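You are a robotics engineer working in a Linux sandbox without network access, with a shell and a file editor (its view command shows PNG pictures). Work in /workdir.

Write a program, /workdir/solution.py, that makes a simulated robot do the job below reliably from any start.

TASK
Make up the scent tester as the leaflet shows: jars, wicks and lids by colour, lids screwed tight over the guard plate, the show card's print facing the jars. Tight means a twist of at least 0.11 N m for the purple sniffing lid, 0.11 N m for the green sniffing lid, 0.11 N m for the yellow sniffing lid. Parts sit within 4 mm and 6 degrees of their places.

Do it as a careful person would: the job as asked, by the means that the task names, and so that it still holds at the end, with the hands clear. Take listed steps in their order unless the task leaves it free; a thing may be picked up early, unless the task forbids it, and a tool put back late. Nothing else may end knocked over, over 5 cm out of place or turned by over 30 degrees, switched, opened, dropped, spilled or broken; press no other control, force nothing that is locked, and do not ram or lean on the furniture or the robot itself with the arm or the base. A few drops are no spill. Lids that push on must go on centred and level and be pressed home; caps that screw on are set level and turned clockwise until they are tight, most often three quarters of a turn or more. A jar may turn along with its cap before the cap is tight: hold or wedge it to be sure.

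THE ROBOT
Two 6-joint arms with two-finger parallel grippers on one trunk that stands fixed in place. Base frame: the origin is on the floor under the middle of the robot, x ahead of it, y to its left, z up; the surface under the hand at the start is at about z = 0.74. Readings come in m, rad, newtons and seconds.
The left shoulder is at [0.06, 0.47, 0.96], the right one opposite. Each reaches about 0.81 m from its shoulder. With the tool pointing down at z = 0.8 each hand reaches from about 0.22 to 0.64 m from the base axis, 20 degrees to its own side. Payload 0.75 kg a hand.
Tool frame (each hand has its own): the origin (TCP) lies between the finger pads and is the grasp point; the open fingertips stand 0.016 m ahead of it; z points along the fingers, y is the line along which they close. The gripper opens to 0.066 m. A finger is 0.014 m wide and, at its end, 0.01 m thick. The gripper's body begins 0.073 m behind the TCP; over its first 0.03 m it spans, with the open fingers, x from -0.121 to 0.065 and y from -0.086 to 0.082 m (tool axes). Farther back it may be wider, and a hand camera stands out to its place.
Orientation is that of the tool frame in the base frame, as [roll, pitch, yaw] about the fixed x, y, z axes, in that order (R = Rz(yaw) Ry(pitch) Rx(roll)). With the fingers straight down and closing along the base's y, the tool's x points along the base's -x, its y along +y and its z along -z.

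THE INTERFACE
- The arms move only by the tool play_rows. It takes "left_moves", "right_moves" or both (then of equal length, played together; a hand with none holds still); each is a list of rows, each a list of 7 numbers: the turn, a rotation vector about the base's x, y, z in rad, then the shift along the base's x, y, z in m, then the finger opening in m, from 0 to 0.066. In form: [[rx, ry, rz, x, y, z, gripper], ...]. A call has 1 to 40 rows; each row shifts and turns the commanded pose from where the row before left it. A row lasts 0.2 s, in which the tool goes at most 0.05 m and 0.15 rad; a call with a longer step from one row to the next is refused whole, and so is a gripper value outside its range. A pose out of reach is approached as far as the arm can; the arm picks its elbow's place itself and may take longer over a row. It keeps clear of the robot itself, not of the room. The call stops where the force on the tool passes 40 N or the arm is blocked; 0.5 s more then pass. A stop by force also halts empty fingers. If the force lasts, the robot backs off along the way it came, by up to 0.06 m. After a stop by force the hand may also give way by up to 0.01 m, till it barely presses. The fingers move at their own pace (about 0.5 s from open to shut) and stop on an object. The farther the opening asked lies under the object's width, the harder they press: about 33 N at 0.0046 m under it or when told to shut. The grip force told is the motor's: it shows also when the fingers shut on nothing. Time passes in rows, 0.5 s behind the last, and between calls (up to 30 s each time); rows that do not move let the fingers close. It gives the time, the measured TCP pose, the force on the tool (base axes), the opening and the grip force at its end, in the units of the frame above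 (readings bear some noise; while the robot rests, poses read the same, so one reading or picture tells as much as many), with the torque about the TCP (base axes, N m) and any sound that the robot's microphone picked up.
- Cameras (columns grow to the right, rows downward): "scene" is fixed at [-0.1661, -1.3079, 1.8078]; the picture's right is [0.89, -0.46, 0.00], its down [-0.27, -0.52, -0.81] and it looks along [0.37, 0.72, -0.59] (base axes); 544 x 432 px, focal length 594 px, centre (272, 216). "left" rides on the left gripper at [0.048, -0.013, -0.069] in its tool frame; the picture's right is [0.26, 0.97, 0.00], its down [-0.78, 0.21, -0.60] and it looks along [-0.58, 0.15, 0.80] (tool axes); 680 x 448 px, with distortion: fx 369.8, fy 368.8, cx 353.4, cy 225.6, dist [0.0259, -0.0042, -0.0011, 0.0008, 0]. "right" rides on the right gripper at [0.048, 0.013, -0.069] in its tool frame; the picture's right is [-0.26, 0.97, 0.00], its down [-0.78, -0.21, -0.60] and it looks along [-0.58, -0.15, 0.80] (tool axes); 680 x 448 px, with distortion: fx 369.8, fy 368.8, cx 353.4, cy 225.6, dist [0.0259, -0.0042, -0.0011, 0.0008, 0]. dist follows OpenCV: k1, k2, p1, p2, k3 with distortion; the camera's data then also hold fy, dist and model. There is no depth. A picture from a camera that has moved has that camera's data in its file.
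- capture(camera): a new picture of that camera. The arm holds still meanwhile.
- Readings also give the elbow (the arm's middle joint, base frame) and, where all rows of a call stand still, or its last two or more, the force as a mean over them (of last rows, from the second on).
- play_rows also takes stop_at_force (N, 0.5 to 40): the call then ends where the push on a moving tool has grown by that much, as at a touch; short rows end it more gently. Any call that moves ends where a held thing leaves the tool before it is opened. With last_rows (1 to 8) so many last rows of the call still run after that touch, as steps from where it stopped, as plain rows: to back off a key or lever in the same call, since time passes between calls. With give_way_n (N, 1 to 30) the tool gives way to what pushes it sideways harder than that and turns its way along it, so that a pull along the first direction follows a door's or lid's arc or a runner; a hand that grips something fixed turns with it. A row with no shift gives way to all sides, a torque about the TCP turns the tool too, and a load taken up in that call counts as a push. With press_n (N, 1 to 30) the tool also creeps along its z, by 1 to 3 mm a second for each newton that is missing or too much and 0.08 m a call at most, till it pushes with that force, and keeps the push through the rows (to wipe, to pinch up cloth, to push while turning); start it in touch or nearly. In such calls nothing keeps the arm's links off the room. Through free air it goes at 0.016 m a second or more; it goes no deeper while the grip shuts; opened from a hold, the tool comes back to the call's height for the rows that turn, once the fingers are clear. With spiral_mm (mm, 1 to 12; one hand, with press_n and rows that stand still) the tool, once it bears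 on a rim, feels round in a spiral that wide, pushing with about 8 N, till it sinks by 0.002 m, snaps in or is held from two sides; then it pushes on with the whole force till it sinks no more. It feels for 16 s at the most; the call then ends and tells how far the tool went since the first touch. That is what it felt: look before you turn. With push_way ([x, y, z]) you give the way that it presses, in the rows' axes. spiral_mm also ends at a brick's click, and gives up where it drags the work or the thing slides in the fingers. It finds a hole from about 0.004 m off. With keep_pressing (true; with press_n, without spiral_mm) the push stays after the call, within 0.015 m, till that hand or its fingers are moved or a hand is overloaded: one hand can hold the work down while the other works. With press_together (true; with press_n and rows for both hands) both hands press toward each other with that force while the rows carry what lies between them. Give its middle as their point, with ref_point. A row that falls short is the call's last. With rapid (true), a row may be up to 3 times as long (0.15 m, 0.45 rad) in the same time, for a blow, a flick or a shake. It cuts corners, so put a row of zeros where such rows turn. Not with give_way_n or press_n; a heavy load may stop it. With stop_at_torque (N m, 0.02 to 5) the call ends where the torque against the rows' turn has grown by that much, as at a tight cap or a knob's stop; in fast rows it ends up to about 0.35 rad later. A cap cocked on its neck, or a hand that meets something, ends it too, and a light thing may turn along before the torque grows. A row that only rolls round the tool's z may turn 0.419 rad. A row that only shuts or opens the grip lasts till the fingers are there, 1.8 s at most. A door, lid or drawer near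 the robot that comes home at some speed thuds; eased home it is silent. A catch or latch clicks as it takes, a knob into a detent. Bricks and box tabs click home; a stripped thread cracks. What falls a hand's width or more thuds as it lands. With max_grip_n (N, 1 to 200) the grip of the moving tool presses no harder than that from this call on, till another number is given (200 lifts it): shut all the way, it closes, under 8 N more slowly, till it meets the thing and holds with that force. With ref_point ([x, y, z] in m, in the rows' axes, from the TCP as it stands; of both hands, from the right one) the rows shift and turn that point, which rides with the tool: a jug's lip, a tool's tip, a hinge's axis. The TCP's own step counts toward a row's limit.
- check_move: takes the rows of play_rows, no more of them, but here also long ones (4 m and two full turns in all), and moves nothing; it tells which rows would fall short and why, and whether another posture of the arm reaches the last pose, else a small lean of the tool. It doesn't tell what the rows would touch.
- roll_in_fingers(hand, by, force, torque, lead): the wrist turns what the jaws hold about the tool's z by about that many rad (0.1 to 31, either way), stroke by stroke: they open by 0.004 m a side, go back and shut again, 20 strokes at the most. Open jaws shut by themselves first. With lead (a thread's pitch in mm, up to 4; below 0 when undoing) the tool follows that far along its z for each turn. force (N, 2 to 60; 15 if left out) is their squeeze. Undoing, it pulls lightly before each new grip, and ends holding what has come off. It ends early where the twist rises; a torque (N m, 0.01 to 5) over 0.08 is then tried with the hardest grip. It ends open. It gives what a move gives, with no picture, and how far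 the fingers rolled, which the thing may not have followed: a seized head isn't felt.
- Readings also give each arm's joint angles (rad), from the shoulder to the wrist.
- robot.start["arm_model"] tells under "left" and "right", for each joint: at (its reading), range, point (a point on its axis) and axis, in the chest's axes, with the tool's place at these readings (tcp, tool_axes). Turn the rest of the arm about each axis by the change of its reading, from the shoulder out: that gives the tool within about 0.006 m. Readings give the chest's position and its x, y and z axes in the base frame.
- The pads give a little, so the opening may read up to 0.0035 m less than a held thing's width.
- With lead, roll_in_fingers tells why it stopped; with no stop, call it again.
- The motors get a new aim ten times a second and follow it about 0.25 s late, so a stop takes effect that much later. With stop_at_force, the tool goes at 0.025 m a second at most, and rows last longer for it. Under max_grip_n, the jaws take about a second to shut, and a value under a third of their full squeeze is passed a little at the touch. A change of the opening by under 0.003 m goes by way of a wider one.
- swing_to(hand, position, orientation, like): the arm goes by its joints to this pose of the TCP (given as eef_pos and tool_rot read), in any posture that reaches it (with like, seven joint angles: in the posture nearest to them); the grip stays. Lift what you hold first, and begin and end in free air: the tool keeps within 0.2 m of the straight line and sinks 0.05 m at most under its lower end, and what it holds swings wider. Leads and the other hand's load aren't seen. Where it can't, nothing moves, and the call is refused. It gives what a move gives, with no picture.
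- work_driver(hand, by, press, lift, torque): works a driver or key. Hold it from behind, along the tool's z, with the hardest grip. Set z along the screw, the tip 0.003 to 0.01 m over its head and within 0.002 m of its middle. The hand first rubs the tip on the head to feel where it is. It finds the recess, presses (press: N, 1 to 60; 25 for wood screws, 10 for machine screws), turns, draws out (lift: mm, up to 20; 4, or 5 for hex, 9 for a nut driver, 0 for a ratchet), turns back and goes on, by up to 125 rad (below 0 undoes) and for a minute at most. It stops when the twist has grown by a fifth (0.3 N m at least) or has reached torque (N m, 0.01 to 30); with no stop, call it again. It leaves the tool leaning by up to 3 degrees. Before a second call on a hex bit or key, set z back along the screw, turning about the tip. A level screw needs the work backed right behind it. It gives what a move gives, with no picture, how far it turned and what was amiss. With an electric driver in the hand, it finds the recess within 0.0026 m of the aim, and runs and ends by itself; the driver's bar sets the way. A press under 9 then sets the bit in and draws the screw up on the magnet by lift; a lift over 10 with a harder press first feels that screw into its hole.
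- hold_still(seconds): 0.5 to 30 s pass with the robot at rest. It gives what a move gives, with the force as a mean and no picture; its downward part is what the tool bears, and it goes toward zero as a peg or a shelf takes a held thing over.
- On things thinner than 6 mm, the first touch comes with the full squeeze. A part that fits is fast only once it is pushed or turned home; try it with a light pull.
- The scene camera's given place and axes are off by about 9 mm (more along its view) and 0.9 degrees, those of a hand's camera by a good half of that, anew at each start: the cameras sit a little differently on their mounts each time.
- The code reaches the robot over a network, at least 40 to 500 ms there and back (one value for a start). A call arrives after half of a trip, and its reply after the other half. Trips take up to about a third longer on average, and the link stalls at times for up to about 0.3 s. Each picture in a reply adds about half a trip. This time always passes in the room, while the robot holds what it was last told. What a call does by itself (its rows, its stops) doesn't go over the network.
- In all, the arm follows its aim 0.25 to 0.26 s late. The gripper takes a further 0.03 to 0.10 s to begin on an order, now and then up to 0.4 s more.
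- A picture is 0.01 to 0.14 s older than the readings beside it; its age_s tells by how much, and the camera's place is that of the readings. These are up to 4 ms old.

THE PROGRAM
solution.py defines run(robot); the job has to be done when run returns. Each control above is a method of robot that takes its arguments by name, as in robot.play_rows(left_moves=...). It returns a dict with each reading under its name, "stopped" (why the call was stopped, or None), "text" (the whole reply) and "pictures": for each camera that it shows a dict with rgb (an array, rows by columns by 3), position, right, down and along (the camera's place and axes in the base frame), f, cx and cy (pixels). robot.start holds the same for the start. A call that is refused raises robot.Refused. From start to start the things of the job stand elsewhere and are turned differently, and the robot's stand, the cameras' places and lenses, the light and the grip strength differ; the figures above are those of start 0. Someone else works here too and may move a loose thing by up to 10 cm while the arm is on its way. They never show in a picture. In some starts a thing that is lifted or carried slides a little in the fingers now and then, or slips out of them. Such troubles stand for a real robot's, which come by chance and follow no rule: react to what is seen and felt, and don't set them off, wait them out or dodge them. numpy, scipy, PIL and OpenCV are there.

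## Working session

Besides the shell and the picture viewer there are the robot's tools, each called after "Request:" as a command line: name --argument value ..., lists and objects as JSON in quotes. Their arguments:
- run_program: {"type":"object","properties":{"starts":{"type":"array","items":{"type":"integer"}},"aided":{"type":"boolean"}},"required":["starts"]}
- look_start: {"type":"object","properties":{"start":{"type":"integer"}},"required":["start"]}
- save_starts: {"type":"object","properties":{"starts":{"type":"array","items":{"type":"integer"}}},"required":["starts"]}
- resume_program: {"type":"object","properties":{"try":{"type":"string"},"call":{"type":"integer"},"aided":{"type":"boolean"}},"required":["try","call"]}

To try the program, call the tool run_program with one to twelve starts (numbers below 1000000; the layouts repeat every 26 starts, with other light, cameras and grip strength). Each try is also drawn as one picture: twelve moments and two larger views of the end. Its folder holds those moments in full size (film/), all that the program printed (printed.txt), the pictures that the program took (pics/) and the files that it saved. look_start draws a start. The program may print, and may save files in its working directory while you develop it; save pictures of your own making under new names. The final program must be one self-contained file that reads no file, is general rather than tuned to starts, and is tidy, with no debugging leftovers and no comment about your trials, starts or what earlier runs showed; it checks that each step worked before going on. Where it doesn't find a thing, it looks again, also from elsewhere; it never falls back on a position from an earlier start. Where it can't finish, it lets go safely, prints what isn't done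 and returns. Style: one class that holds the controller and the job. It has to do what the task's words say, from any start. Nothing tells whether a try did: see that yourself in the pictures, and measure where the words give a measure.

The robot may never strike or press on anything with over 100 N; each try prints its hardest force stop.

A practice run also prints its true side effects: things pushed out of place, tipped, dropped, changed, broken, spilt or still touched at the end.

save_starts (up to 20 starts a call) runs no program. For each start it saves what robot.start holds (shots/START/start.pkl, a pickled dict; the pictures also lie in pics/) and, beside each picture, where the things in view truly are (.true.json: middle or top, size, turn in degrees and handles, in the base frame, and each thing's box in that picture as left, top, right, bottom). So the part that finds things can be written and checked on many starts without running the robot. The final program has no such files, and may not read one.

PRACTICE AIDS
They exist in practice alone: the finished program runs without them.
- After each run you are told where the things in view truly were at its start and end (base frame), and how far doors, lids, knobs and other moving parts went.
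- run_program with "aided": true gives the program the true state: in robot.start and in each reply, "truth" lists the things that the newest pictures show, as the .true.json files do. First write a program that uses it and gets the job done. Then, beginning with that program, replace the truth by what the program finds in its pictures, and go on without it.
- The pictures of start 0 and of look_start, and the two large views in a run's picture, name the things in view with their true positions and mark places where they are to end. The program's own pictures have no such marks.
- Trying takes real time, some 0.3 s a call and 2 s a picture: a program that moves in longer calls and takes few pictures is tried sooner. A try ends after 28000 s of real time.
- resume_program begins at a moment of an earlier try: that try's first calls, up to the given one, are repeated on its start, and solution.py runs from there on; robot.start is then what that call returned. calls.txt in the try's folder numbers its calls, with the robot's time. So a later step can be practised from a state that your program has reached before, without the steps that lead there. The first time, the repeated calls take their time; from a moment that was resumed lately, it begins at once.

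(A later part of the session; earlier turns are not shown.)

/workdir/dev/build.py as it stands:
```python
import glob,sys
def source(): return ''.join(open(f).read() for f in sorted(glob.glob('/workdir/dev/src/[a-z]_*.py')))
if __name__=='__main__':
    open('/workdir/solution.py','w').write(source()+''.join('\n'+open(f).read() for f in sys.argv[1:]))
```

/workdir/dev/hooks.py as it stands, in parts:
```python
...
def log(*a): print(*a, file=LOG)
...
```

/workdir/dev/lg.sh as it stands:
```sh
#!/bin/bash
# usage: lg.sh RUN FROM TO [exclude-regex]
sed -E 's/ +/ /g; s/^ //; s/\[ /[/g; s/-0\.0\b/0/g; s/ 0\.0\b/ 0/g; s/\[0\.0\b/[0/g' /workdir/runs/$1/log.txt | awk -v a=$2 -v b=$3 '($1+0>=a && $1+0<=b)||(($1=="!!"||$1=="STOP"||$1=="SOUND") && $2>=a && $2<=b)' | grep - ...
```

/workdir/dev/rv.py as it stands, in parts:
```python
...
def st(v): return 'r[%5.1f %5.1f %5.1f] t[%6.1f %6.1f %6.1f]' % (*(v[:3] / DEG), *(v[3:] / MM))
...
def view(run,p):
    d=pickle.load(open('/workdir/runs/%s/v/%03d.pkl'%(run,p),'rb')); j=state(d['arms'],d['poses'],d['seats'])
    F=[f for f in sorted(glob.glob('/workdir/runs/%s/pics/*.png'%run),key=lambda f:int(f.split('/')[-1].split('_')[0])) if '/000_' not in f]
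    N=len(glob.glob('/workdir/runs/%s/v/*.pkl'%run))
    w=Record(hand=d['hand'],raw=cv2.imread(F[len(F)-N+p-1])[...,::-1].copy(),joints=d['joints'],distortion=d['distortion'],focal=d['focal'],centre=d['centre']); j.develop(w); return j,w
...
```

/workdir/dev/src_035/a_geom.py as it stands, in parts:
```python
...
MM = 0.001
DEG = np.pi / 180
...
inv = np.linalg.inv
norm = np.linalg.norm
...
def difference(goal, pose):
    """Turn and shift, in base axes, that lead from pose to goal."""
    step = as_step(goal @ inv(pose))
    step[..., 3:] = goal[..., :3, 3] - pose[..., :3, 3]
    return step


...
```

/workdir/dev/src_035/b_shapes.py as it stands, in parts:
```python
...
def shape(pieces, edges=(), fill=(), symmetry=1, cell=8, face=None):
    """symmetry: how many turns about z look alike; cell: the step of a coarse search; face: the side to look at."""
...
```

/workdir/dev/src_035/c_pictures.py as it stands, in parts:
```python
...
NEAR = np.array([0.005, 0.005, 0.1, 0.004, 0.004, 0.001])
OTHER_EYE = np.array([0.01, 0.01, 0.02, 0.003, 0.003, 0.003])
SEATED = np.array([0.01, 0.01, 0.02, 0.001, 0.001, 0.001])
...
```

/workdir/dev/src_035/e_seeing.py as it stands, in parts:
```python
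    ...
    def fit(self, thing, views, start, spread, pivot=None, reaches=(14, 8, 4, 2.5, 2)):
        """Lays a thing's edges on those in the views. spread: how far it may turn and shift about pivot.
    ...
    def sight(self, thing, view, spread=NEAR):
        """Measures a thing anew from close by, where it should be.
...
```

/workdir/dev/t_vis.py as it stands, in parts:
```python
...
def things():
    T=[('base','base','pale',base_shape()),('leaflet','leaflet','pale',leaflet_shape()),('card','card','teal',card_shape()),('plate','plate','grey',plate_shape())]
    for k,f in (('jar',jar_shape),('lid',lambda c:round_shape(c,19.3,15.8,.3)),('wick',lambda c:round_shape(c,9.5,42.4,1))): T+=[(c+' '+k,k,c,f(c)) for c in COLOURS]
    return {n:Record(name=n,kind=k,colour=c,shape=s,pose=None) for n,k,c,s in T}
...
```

View /workdir/runs/035_start212/film.png

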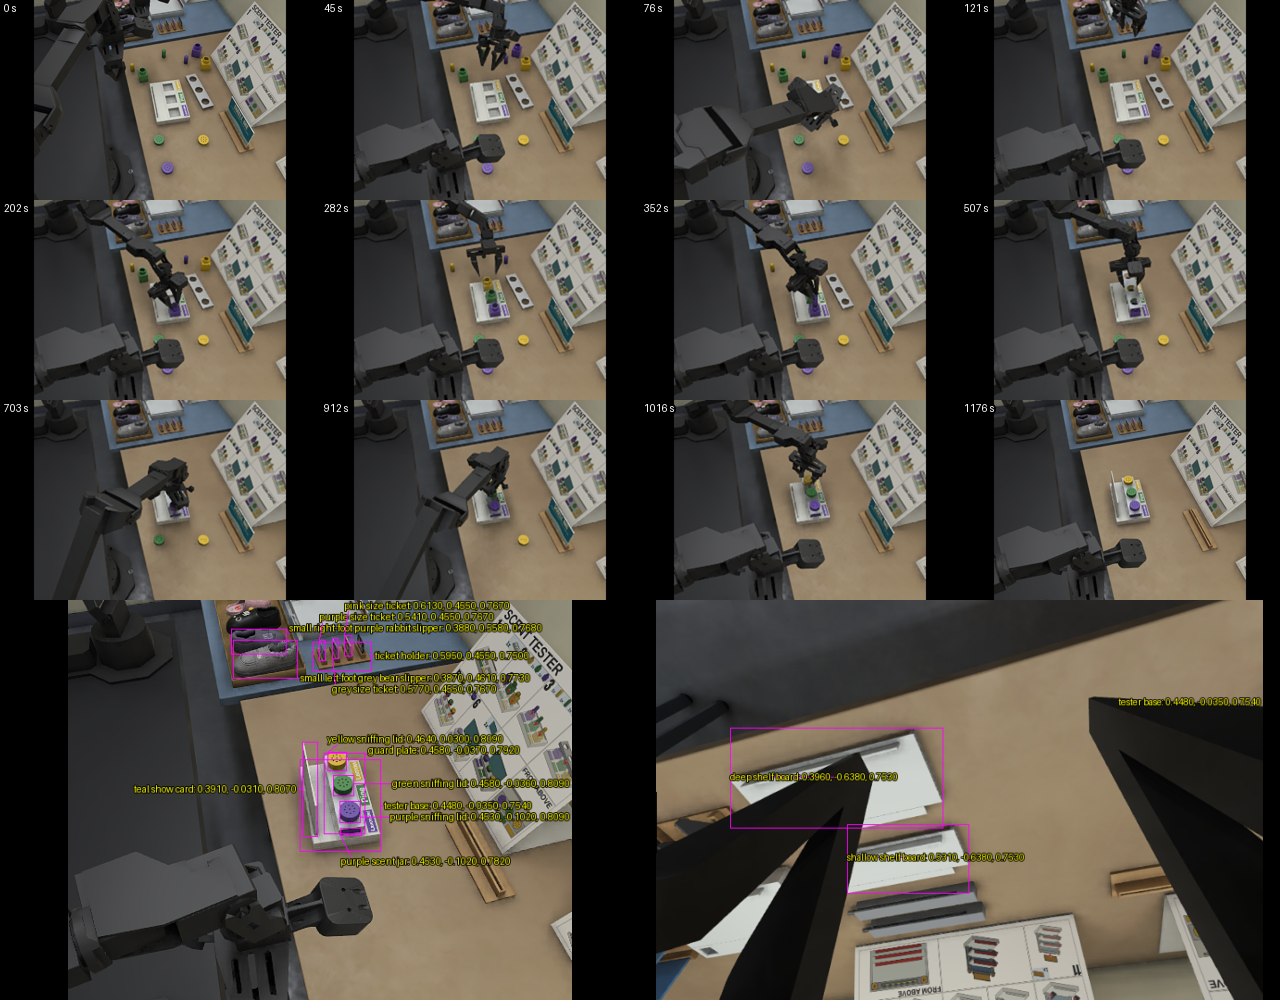

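```bash
cd /workdir/dev; ./lg.sh 035_start212 100 150 'fingers|travel'; echo; ./lg.sh 035_start208 290 320 'fingers|travel'; cat rv.py
```

```text
100 p37 sight yellow jar share 0.96 met 109 n1 r[0 0 0.3] t[0.5 0.8 0.2]
101 p37 slide r[0.3 -0.2 0] t[0.9 0.3 1.1] Fz 2
103 p37 settle r[-0.2 0.2 -0.1] t[0 -0.9 -0.9]
104 p38 sight yellow jar share 0.89 met 119 n1 r[0 -0.1 -0.3] t[0.6 0 0]
105 p38 slide r[-0.1 -0.2 0.1] t[1.7 1.0 1.2] Fz 1
106 p38 settle r[0.2 0.1 0.2] t[0.8 0.7 1.6]
108 p38 slide r[0.3 0 0.2] t[0.5 0.7 -4.7] Fz -4
109 p39 measure_held yellow jar share 0.81 met 89 n4 r[-0.4 0.2 -0.1] t[-1.7 0.6 -1.0]
109 p39 advance CK yellow jar done False cpu 74
109 p39 plan ======== yellow jar left cost 1.8 direct held
111 p40 sight base share 0.89 met 143 n1 r[-0.1 -0.1 0.1] t[-0.1 0.5 0.1]
111 p40 measure_held yellow jar share 0.84 met 91 n2 r[-0.1 0 -0.1] t[0.1 -0.1 0]
112 p40 settle r[-0.2 0.1 0.2] t[0.1 -0.2 1.2]
113 p41 sight base share 0.84 met 128 n1 r[-0.1 -0.1 -0.1] t[-0.2 0.9 -0.2]
113 p41 measure_held yellow jar share 0.84 met 91 n2 r[0.1 -0.1 0.2] t[0 0 0]
113 p41 settle r[-0.3 0.1 0.4] t[-0.1 0.8 0.9]
114 p41 slide r[0.2 0.2 -0.2] t[-0.6 1.0 -1.9] Fz 2
114 p41 sink yellow jar to -6 True n=0 (0.7 -1.1 -4.1)
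115 p41 slide r[0.1 0.2 -0.3] t[-0.3 1.2 -1.7] Fz 2
115 p41 sink yellow jar to -10 True n=0 (0.4 -1.2 -8.3)
116 p41 slide r[0.1 0.1 -0.2] t[0.2 1.2 -2.4] Fz 5
116 p41 sink yellow jar to -18 True n=0 (-0.2 -1.3 -15.9)
116 p41 lower yellow jar True 0.4
121 p42 sight base share 0.96 met 298 n1 r[0 0.1 0] t[0.1 -0.5 0.1]
121 p42 sight yellow jar share 0.99 met 109 n3 r[-0.8 -5.9 0] t[0.7 -1.8 2.2] seat r[-5.9 0.4 0] t[-1.7 -0.8 2.1]
!! 121 advance the yellow jar doesn't sit right [base 0.96/312][yellow jar 0.53/111]
125 p42 recover ok
125 p42 plan ======== yellow jar left cost 2.2 direct tilt 7 w 40 sq True
127 p43 sight yellow jar share 0.89 met 94 n1 r[-0.1 -0.5 -0.1] t[0.9 1.6 -0.1] seat r[-6.4 0.4 0] t[0 -1.6 2.1]
128 p43 slide r[0.3 0.1 0] t[0.1 0.4 -0.6] Fz 3
128 p43 settle r[0.3 0.1 0] t[0.2 0.5 -1.6]
129 p44 sight yellow jar share 0.91 met 97 n1 r[0.2 -0.2 0.2] t[0.4 0.2 0] seat r[-6.6 0.2 0] t[0.2 -2.0 2.1]
130 p44 slide r[0.1 -0.3 -0.1] t[1.5 -0.1 -0.1] Fz 3
133 p44 settle r[0.2 0.3 -0.1] t[-0.1 1.1 -2.2]
135 p44 slide r[-0.3 -0.3 -0.1] t[0.9 -1.4 2.1] Fz -5
136 p45 measure_held yellow jar share 0.94 met 99 n1 r[-0.4 0.8 0.2] t[1.0 0.4 1.9]
136 p45 advance CK yellow jar done False cpu 78
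136 p45 plan ======== yellow jar left cost 0.7 direct held
138 p46 sight base share 0.86 met 54 n1 r[-0.1 0 0.1] t[1.5 1.0 -2.1]
138 p46 measure_held yellow jar share 0.90 met 95 n2 r[-0.2 -0.1 -0.1] t[-0.1 0.1 0.1]
142 p46 settle r[0 -0.3 -0.1] t[0.6 0.6 0.9]
143 p47 sight base share 0.70 met 30 n5 r[0.1 0 0] t[-2.2 -0.6 1.9]
143 p47 measure_held yellow jar share 0.97 met 102 n6 r[0.3 0.2 0.1] t[0.2 -0.1 -0.1]
148 p47 settle r[-0.2 -0.4 0.1] t[0.2 -0.5 -0.6]
149 p47 slide r[0.2 0.2 -0.2] t[-0.8 0.3 -1.1] Fz 3
149 p47 sink yellow jar to -6 True n=0 (1.0 -0.5 -4.9)
150 p47 slide r[0.1 0.3 -0.1] t[-1.1 -0.3 0.5] Fz 3
150 p47 sink yellow jar to -10 True n=0 (1.3 0.1 -10.5)

291 p83 slide r[0 0.1 -0.2] t[0.5 -0.3 -0.4] Fz -5
292 p84 measure_held purple lid share 0.93 met 41 n1 r[0 0.2 -0.1] t[-0.8 0.1 0.7]
292 p84 advance CK purple lid done False cpu 152
292 p84 plan ======== purple lid right cost 0.7 direct held
294 p85 sight base share 1.00 met 106 n1 r[0 0 0] t[0 -0.2 0.4]
294 p85 measure_held purple lid share 1.00 met 42 n2 r[-0.1 -0.1 -0.1] t[0.1 0 -0.1]
298 p85 settle r[0.4 -0.5 0] t[0.3 -0.2 -1.4]
299 p86 sight base share 1.00 met 115 n1 r[0 0 0] t[-0.2 0.1 0.1]
299 p86 measure_held purple lid share 1.00 met 43 n2 r[-0.1 0 -0.1] t[0 0 0]
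299 p86 settle r[0.5 -0.6 -0.1] t[0.1 -0.1 -1.3]
300 p86 slide r[-0.3 0.5 0] t[-0.7 0 -3.5] Fz -1
303 p86 sink purple lid to -4 False n=3 (0.8 0.1 0.1) (-2.7 0.8 0) (1.5 0.7 0.7) (1.5 -1.9 0.1)
303 p86 lower purple lid False 6.9
304 p86 slide r[0.1 0.1 -0.2] t[0.1 0.9 -2.4] Fz -4
!! 304 advance the purple lid won't go into its place [base 1.00/115][purple lid 1.00/37]
305 p86 slide r[0 0 -0.2] t[1.0 -1.5 -0.6] Fz -4
305 p86 recover ok
305 p86 plan ======== purple lid right cost 1.8 direct held
307 p87 sight base share 1.00 met 107 n1 r[0 0 0.1] t[0.3 -0.3 0.2]
307 p87 measure_held purple lid share 1.00 met 40 n2 r[0 0 -0.1] t[0 0 0]
312 p87 settle r[-0.1 0.1 -0.2] t[0.5 -0.5 0.2]
313 p88 sight base share 1.00 met 115 n1 r[0 0 0] t[-0.1 0.1 -0.3]
313 p88 measure_held purple lid share 1.00 met 41 n2 r[-0.1 0.2 -0.1] t[-0.1 0 0]
313 p88 settle r[0.1 0 -0.3] t[0.4 -0.4 -0.1]
314 p88 slide r[-0.2 0.2 0.1] t[-0.1 0.4 -3.7] Fz 7
315 p88 sink purple lid to -4 True n=1 (0.2 -0.3 0.2) (-0.2 -0.5 -6.2)
316 p88 slide r[-0.1 0.1 0.4] t[0.2 0.6 -1.7] Fz 2
316 p88 sink purple lid to -8 True n=0 (-0.2 -0.6 -6.1)
317 p88 lower purple lid True 0.7
import build,pickle,glob,sys,time
exec(build.source())
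np.set_printoptions(linewidth=200,formatter={'float':lambda v:'%6.2f'%v})
def st(v): return 'r[%5.1f %5.1f %5.1f] t[%6.1f %6.1f %6.1f]' % (*(v[:3] / DEG), *(v[3:] / MM))
THINGS=make_things()
def state(arms,poses,seats):
    j=ScentTester.__new__(ScentTester); j.things={n:Record(**vars(t)) for n,t in THINGS.items()}
    for n,t in j.things.items(): t.pose=poses.get(n); t.seat=seats.get(n)
    j.parts=[t for t in j.things.values() if t.grasps]; j.base=j.things['base']
    j.unsurveyed=False; j.calibrated=any(a.get("calibrated",poses.get("card") is not None) for a in arms.values()); j.arms={h:Record(**a) for h,a in arms.items()}
    for a in j.arms.values(): a.held=j.things[a.held] if a.held else None
    return j
def ck(run,tag):
    c=pickle.load(open('/workdir/runs/%s/ck_%s.pkl'%(run,tag),'rb')); j=state(c['arms'],c['poses'],c['seats']); j.table_top=c.get('table_top'); return j
def view(run,p):
    d=pickle.load(open('/workdir/runs/%s/v/%03d.pkl'%(run,p),'rb')); j=state(d['arms'],d['poses'],d['seats'])
    F=[f for f in sorted(glob.glob('/workdir/runs/%s/pics/*.png'%run),key=lambda f:int(f.split('/')[-1].split('_')[0])) if '/000_' not in f]
    N=len(glob.glob('/workdir/runs/%s/v/*.pkl'%run))
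    w=Record(hand=d['hand'],raw=cv2.imread(F[len(F)-N+p-1])[...,::-1].copy(),joints=d['joints'],distortion=d['distortion'],focal=d['focal'],centre=d['centre']); j.develop(w); return j,w
def draw(j,w,fits=(),z=2,names=()):
    im=cv2.resize((255*np.clip(w.rgb[...,::-1]/230,0,1)**.7).astype(np.uint8),None,fx=z,fy=z,interpolation=cv2.INTER_CUBIC)
    for c in cv2.findContours(cv2.resize((w.open>.5).astype(np.uint8),None,fx=z,fy=z),cv2.RETR_LIST,cv2.CHAIN_APPROX_NONE)[0]: cv2.polylines(im,[c],True,(255,200,0),1)
    dot=lambda u,c:cv2.circle(im,tuple(int(16*((a+.5)*z-.5)) for a in u),20,c,-1,cv2.LINE_AA,4)
    for t,f in list(fits)+[(j.things[n],None) for n in names]:
        P=t.pose if f is None else f.pose; i=j.visible_edges(t,P,w)[0]; ok=set()
        if f is not None and f.expected:
            k=0
            for tr in f.traces:
                if tr[0] is w: ok=set(tr[4][abs(f.miss[k:k+len(tr[4])])<1])
                k+=len(tr[4])
        for a,u in zip(i,pixels_of(w,P,t.shape.edges.point[i])): dot(u,(0,255,0) if a in ok else (0,0,255))
    return im
def auto(run,p,z=2,crop=None,extra=()):
    j,w=view(run,p); fits=[]; h=w.hand
    for a in j.arms.values():
        if a.held: fits.append((a.held,j.fit(a.held,[w],a.held.pose,IN_FINGERS*(1 if a is j.arms[h] else 2),j.tool(h if a is j.arms[h] else OTHER[h])@shift(z=PINCH))))
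    for n in ['base']+list(extra):
        if j.things[n].pose is not None: fits.append((j.things[n],j.fit(j.things[n],[w],j.things[n].pose,NEAR)))
    print(run,p,[(t.name,round(f.share,2),f.met) for t,f in fits]); im=draw(j,w,fits,z)
    return im if crop is None else im[crop[2]*z:crop[3]*z,crop[0]*z:crop[1]*z]
def sheet(ims,cols=2):
    ims=ims+[0*ims[0]]*(-len(ims)%cols); cv2.imwrite('/tmp/o.png',np.vstack([np.hstack(ims[i:i+cols]) for i in range(0,len(ims),cols)]))
```

```bash
cd /workdir/runs; python3 - <<'E'
import glob,re,numpy as np
rows=[]
for f in sorted(glob.glob('03[45]_start*/log.txt')):
    cur=[]
    for l in open(f):
        if 'plan_stroke' in l:
            if cur: rows.append((f[:12],cur))
            cur=[]
        m=re.search(r'wrist_torque (\S+) turned (\S+) g (\S+)',l)
        if m: cur.append(tuple(map(float,m.groups())))
    if cur: rows.append((f[:12],cur))
D=[]
for n,c in rows:
    c=np.array(c); free=c[c[:,1]<10,0]; top=c[c[:,0]>0.3]
    D.append((np.median(free),free.max(),top[:,0].max() if len(top) else 0, top[-1,0] if len(top) else 0,top[0,1] if len(top) else 0,c[-1,1],len(top)))
D=np.array(D); np.set_printoptions(precision=2,suppress=True,linewidth=200)
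print(len(D)); print('cols: free med, free max, max tight, last tight, turned first, turned last, n'); 
for p in (0,5,50,95,100): print(p,np.percentile(D,p,axis=0))
print('margin',np.sort(D[:,2]-D[:,0])[:10])
E
grep -h 'sight .* jar .* seat' 03[2345]_start*/log.txt | sed -E 's/ +/ /g' | cut -d' ' -f5- | head -20
```

```text
69
cols: free med, free max, max tight, last tight, turned first, turned last, n
0 [ 0.01  0.04  0.    0.    0.   12.6   0.  ]
5 [ 0.02  0.06  0.32  0.31 12.34 12.9   1.  ]
50 [ 0.04  0.08  0.38  0.36 12.9  13.2   2.  ]
95 [ 0.06  0.11  0.47  0.46 13.94 14.46  2.  ]
100 [ 0.07  0.12  0.48  0.48 15.8  16.1   2.  ]
margin [-0.03  0.26  0.27  0.28  0.29  0.29  0.3   0.3   0.3   0.3 ]
sight purple jar share 0.89 met 100 n1 r[ -0.3 -0.1 0.3] t[ -0.0 -0.1 -0.2] seat r[ 12.0 -6.4 -0.5] t[ 3.3 5.7 14.0]
sight purple jar share 0.90 met 103 n1 r[ 0.0 -0.4 0.2] t[ 0.5 -0.0 0.3] seat r[ 12.4 -6.3 -0.5] t[ 3.2 6.2 14.3]
sight yellow jar share 0.99 met 109 n3 r[ -0.8 -5.9 -0.0] t[ 0.7 -1.8 2.2] seat r[ -5.9 0.4 -0.0] t[ -1.7 -0.8 2.1]
sight yellow jar share 0.89 met 94 n1 r[ -0.1 -0.5 -0.1] t[ 0.9 1.6 -0.1] seat r[ -6.4 0.4 -0.0] t[ -0.0 -1.6 2.1]
sight yellow jar share 0.91 met 97 n1 r[ 0.2 -0.2 0.2] t[ 0.4 0.2 -0.0] seat r[ -6.6 0.2 -0.0] t[ 0.2 -2.0 2.1]
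```

```bash
cd /workdir/dev; cat > t_x.py <<'E'
from rv import *
import re
out={}
for run in sorted(d.split('/')[-1] for d in glob.glob('/workdir/runs/035_start*')):
    L=open('/workdir/runs/%s/log.txt'%run).read().split('\n')
    for l in L:
        m=re.match(r'\s*\d+ p(\d+)\s+\S+ advance CK (.*) done True',l)
        if not m or 'lid' in m.group(2): continue
        p=int(m.group(1)); j,w=view(run,p); part=j.things[m.group(2)]
        j.sight(j.base,w,OTHER_EYE if part.kind=='card' else NEAR)
        f=j.fit(part,[w],part.pose,SEATED)
        e=difference(inv(j.base.pose)@f.pose,part.home@part.shape.alike); e=e[abs(e[:,2]).argmin()]
        out.setdefault(part.kind,[]).append([f.share,norm(e[:2])/DEG,abs(e[2])/DEG,norm(e[3:5])/MM,e[5]/MM])
for k,v in out.items():
    v=np.array(v); print(k,len(v),'share tilt yaw xy z'); print(np.percentile(v,[0,10,50,90,100],axis=0))
j,w=view('035_start212',42); part=j.things['yellow jar']; j.sight(j.base,w); f=j.fit(part,[w],part.pose,SEATED); print(f.share, st(difference(f.pose,part.pose)))
E
python3 t_x.py; awk 'length>120' /workdir/dev/src/*.py | wc -l; awk 'length>130' /workdir/dev/src/*.py | wc -l; awk '{if(length>m)m=length}END{print m}' src/*.py
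```

```text
jar 36 share tilt yaw xy z
[[  0.85   0.06   0.02   0.08  -1.27]
 [  0.89   0.08   0.04   0.30  -0.14]
 [  0.95   0.21   0.20   0.72   0.21]
 [  0.98   0.33   0.55   1.42   0.40]
 [  0.98   0.36   0.73   1.91   1.23]]
wick 36 share tilt yaw xy z
[[  0.75   0.04   0.00   0.13  -1.07]
 [  0.88   0.10   0.00   0.57  -0.64]
 [  1.00   0.18   0.00   0.84  -0.01]
 [  1.00   0.26   0.01   1.28   0.62]
 [  1.00   0.41   0.03   1.93   1.05]]
plate 12 share tilt yaw xy z
[[  0.77   0.24   0.06   0.12  -2.42]
 [  0.81   0.25   0.08   0.60  -1.92]
 [  0.89   0.54   0.20   1.27  -1.59]
 [  0.95   0.70   0.25   2.24  -0.61]
 [  0.99   0.93   0.34   2.30  -0.02]]
card 12 share tilt yaw xy z
[[  0.79   0.14   0.10   0.12  -1.09]
 [  0.87   0.19   0.15   0.41  -0.85]
 [  0.97   0.65   0.54   1.13  -0.62]
 [  1.00   0.98   1.03   1.74   0.37]
 [  1.00   1.05   1.10   2.00   1.32]]
0.5315315315315315 r[  0.3  -0.8   0.0] t[  -2.6   -1.1    2.0]
57
12
138
```

```bash
cd /workdir/dev; sed -i 's/035_start\*/03[45]_start*/; s/f=j.fit(part,\[w\],part.pose,SEATED)$/f=j.fit(part,[w],part.pose,RELEASED*((1,1,0.01,1,1,1) if part.kind=="wick" else 1))/' t_x.py; python3 t_x.py
```

```text
jar 69 share tilt yaw xy z
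[[  0.86   0.09   0.00   0.17  -1.66]
 [  0.90   0.14   0.05   0.40  -0.11]
 [  0.94   0.32   0.18   0.91   0.21]
 [  0.98   0.60   0.54   1.76   0.43]
 [  1.00   0.83   0.81   2.65   1.32]]
wick 69 share tilt yaw xy z
[[  0.71   0.07   0.00   0.06  -2.12]
 [  0.88   0.52   0.00   0.18  -1.15]
 [  1.00   1.18   0.00   0.38  -0.10]
 [  1.00   2.12   0.00   0.63   1.06]
 [  1.00   2.71   0.01   0.95   2.64]]
plate 23 share tilt yaw xy z
[[  0.77   0.22   0.01   0.22  -2.85]
 [  0.81   0.35   0.06   0.46  -2.54]
 [  0.87   0.79   0.16   1.34  -1.93]
 [  0.95   1.50   0.37   2.50   0.00]
 [  0.98   4.47   0.52   3.12   1.15]]
card 23 share tilt yaw xy z
[[  0.63   0.00   0.10   0.24  -2.59]
 [  0.77   0.24   0.18   0.77  -2.08]
 [  0.96   1.33   0.40   1.20  -1.30]
 [  1.00   3.30   0.92   1.94  -0.05]
 [  1.00   4.02   1.04   2.50   0.36]]
0.5315315315315315 r[  0.3  -0.8   0.0] t[  -2.6   -1.1    2.0]
```

```bash
cd /workdir/dev; cat ed.py; awk 'length>120{print FILENAME":"FNR": "length}' src/*.py | tr '\n' ' '; python3 - <<'E'
import ast,build,re
src=build.source(); t=ast.parse(src)
defs=[n.name for n in ast.walk(t) if isinstance(n,ast.FunctionDef)]
for n in t.body:
    if isinstance(n,ast.Assign):
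        for x in ast.walk(n.targets[0]):
            if isinstance(x,ast.Name): defs.append(x.id)
    if isinstance(n,(ast.Import,ast.ImportFrom)): defs+=[a.asname or a.name for a in n.names]
print('\nunused:',[d for d in defs if len(re.findall(r'\b'+d+r'\b',src))<2])
for f in ast.walk(t):
    if isinstance(f,ast.FunctionDef):
        st={x.id for x in ast.walk(f) if isinstance(x,ast.Name) and isinstance(x.ctx,ast.Store)}|{a.arg for a in f.args.args}
        ld={x.id for x in ast.walk(f) if isinstance(x,ast.Name) and isinstance(x.ctx,ast.Load)}
        if st-ld-{'_','self'}: print(f.name,st-ld-{'_','self'})
print('nodoc:',[f.name for f in ast.walk(t) if isinstance(f,ast.FunctionDef) and not ast.get_docstring(f) and f.end_lineno-f.lineno>4])
print(len(src.split('\n')))
E
```

```text
def sub(f, old, new, n=1):
    f=f if '/' in f else '/workdir/dev/src/'+f
    s=open(f).read(); assert s.count(old)>=1, (f, old); open(f,'w').write(s.replace(old,new,n))
def between(f, a, b, new):
    f=f if '/' in f else '/workdir/dev/src/'+f
    s=open(f).read(); i=s.index(a); j=s.index(b,i) if b else len(s); open(f,'w').write(s[:i]+new+s[j:])
src/a_geom.py:148: 121 src/a_geom.py:161: 121 src/b_shapes.py:33: 124 src/b_shapes.py:78: 129 src/b_shapes.py:126: 125 src/b_shapes.py:218: 124 src/b_shapes.py:230: 126 src/b_shapes.py:239: 121 src/b_shapes.py:250: 122 src/b_shapes.py:251: 125 src/b_shapes.py:263: 123 src/b_shapes.py:264: 131 src/b_shapes.py:265: 129 src/b_shapes.py:267: 134 src/b_shapes.py:268: 135 src/b_shapes.py:270: 138 src/b_shapes.py:274: 131 src/b_shapes.py:275: 123 src/d_arms.py:27: 124 src/d_arms.py:32: 130 src/d_arms.py:120: 126 src/e_seeing.py:8: 123 src/e_seeing.py:48: 126 src/e_seeing.py:88: 122 src/e_seeing.py:126: 131 src/e_seeing.py:132: 134 src/e_seeing.py:138: 132 src/e_seeing.py:199: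 126 src/e_seeing.py:205: 126 src/e_seeing.py:218: 122 src/e_seeing.py:231: 133 src/e_seeing.py:264: 124 src/e_seeing.py:265: 123 src/e_seeing.py:316: 123 src/f_calib.py:14: 127 src/f_calib.py:20: 123 src/f_calib.py:25: 122 src/f_calib.py:59: 136 src/f_calib.py:73: 121 src/g_plan.py:26: 125 src/g_plan.py:45: 130 src/g_plan.py:65: 132 src/g_plan.py:69: 123 src/g_plan.py:93: 123 src/g_plan.py:114: 125 src/g_plan.py:124: 128 src/g_plan.py:136: 124 src/g_plan.py:141: 127 src/g_plan.py:159: 131 src/g_plan.py:171: 124 src/h_handle.py:160: 130 src/h_handle.py:165: 126 src/h_handle.py:179: 122 src/h_handle.py:193: 124 src/h_handle.py:211: 128 src/h_handle.py:221: 122 src/h_handle.py:367: 123 
unused: ['__init__']
nodoc: ['turn', 'outline', 'base_shape', 'plate_shape', 'colour_maps', '__init__', 'note', 'develop', 'survey_poses', 'moving_points', 'take_hold', 'grip_lid', 'run', 'score']
1817
```

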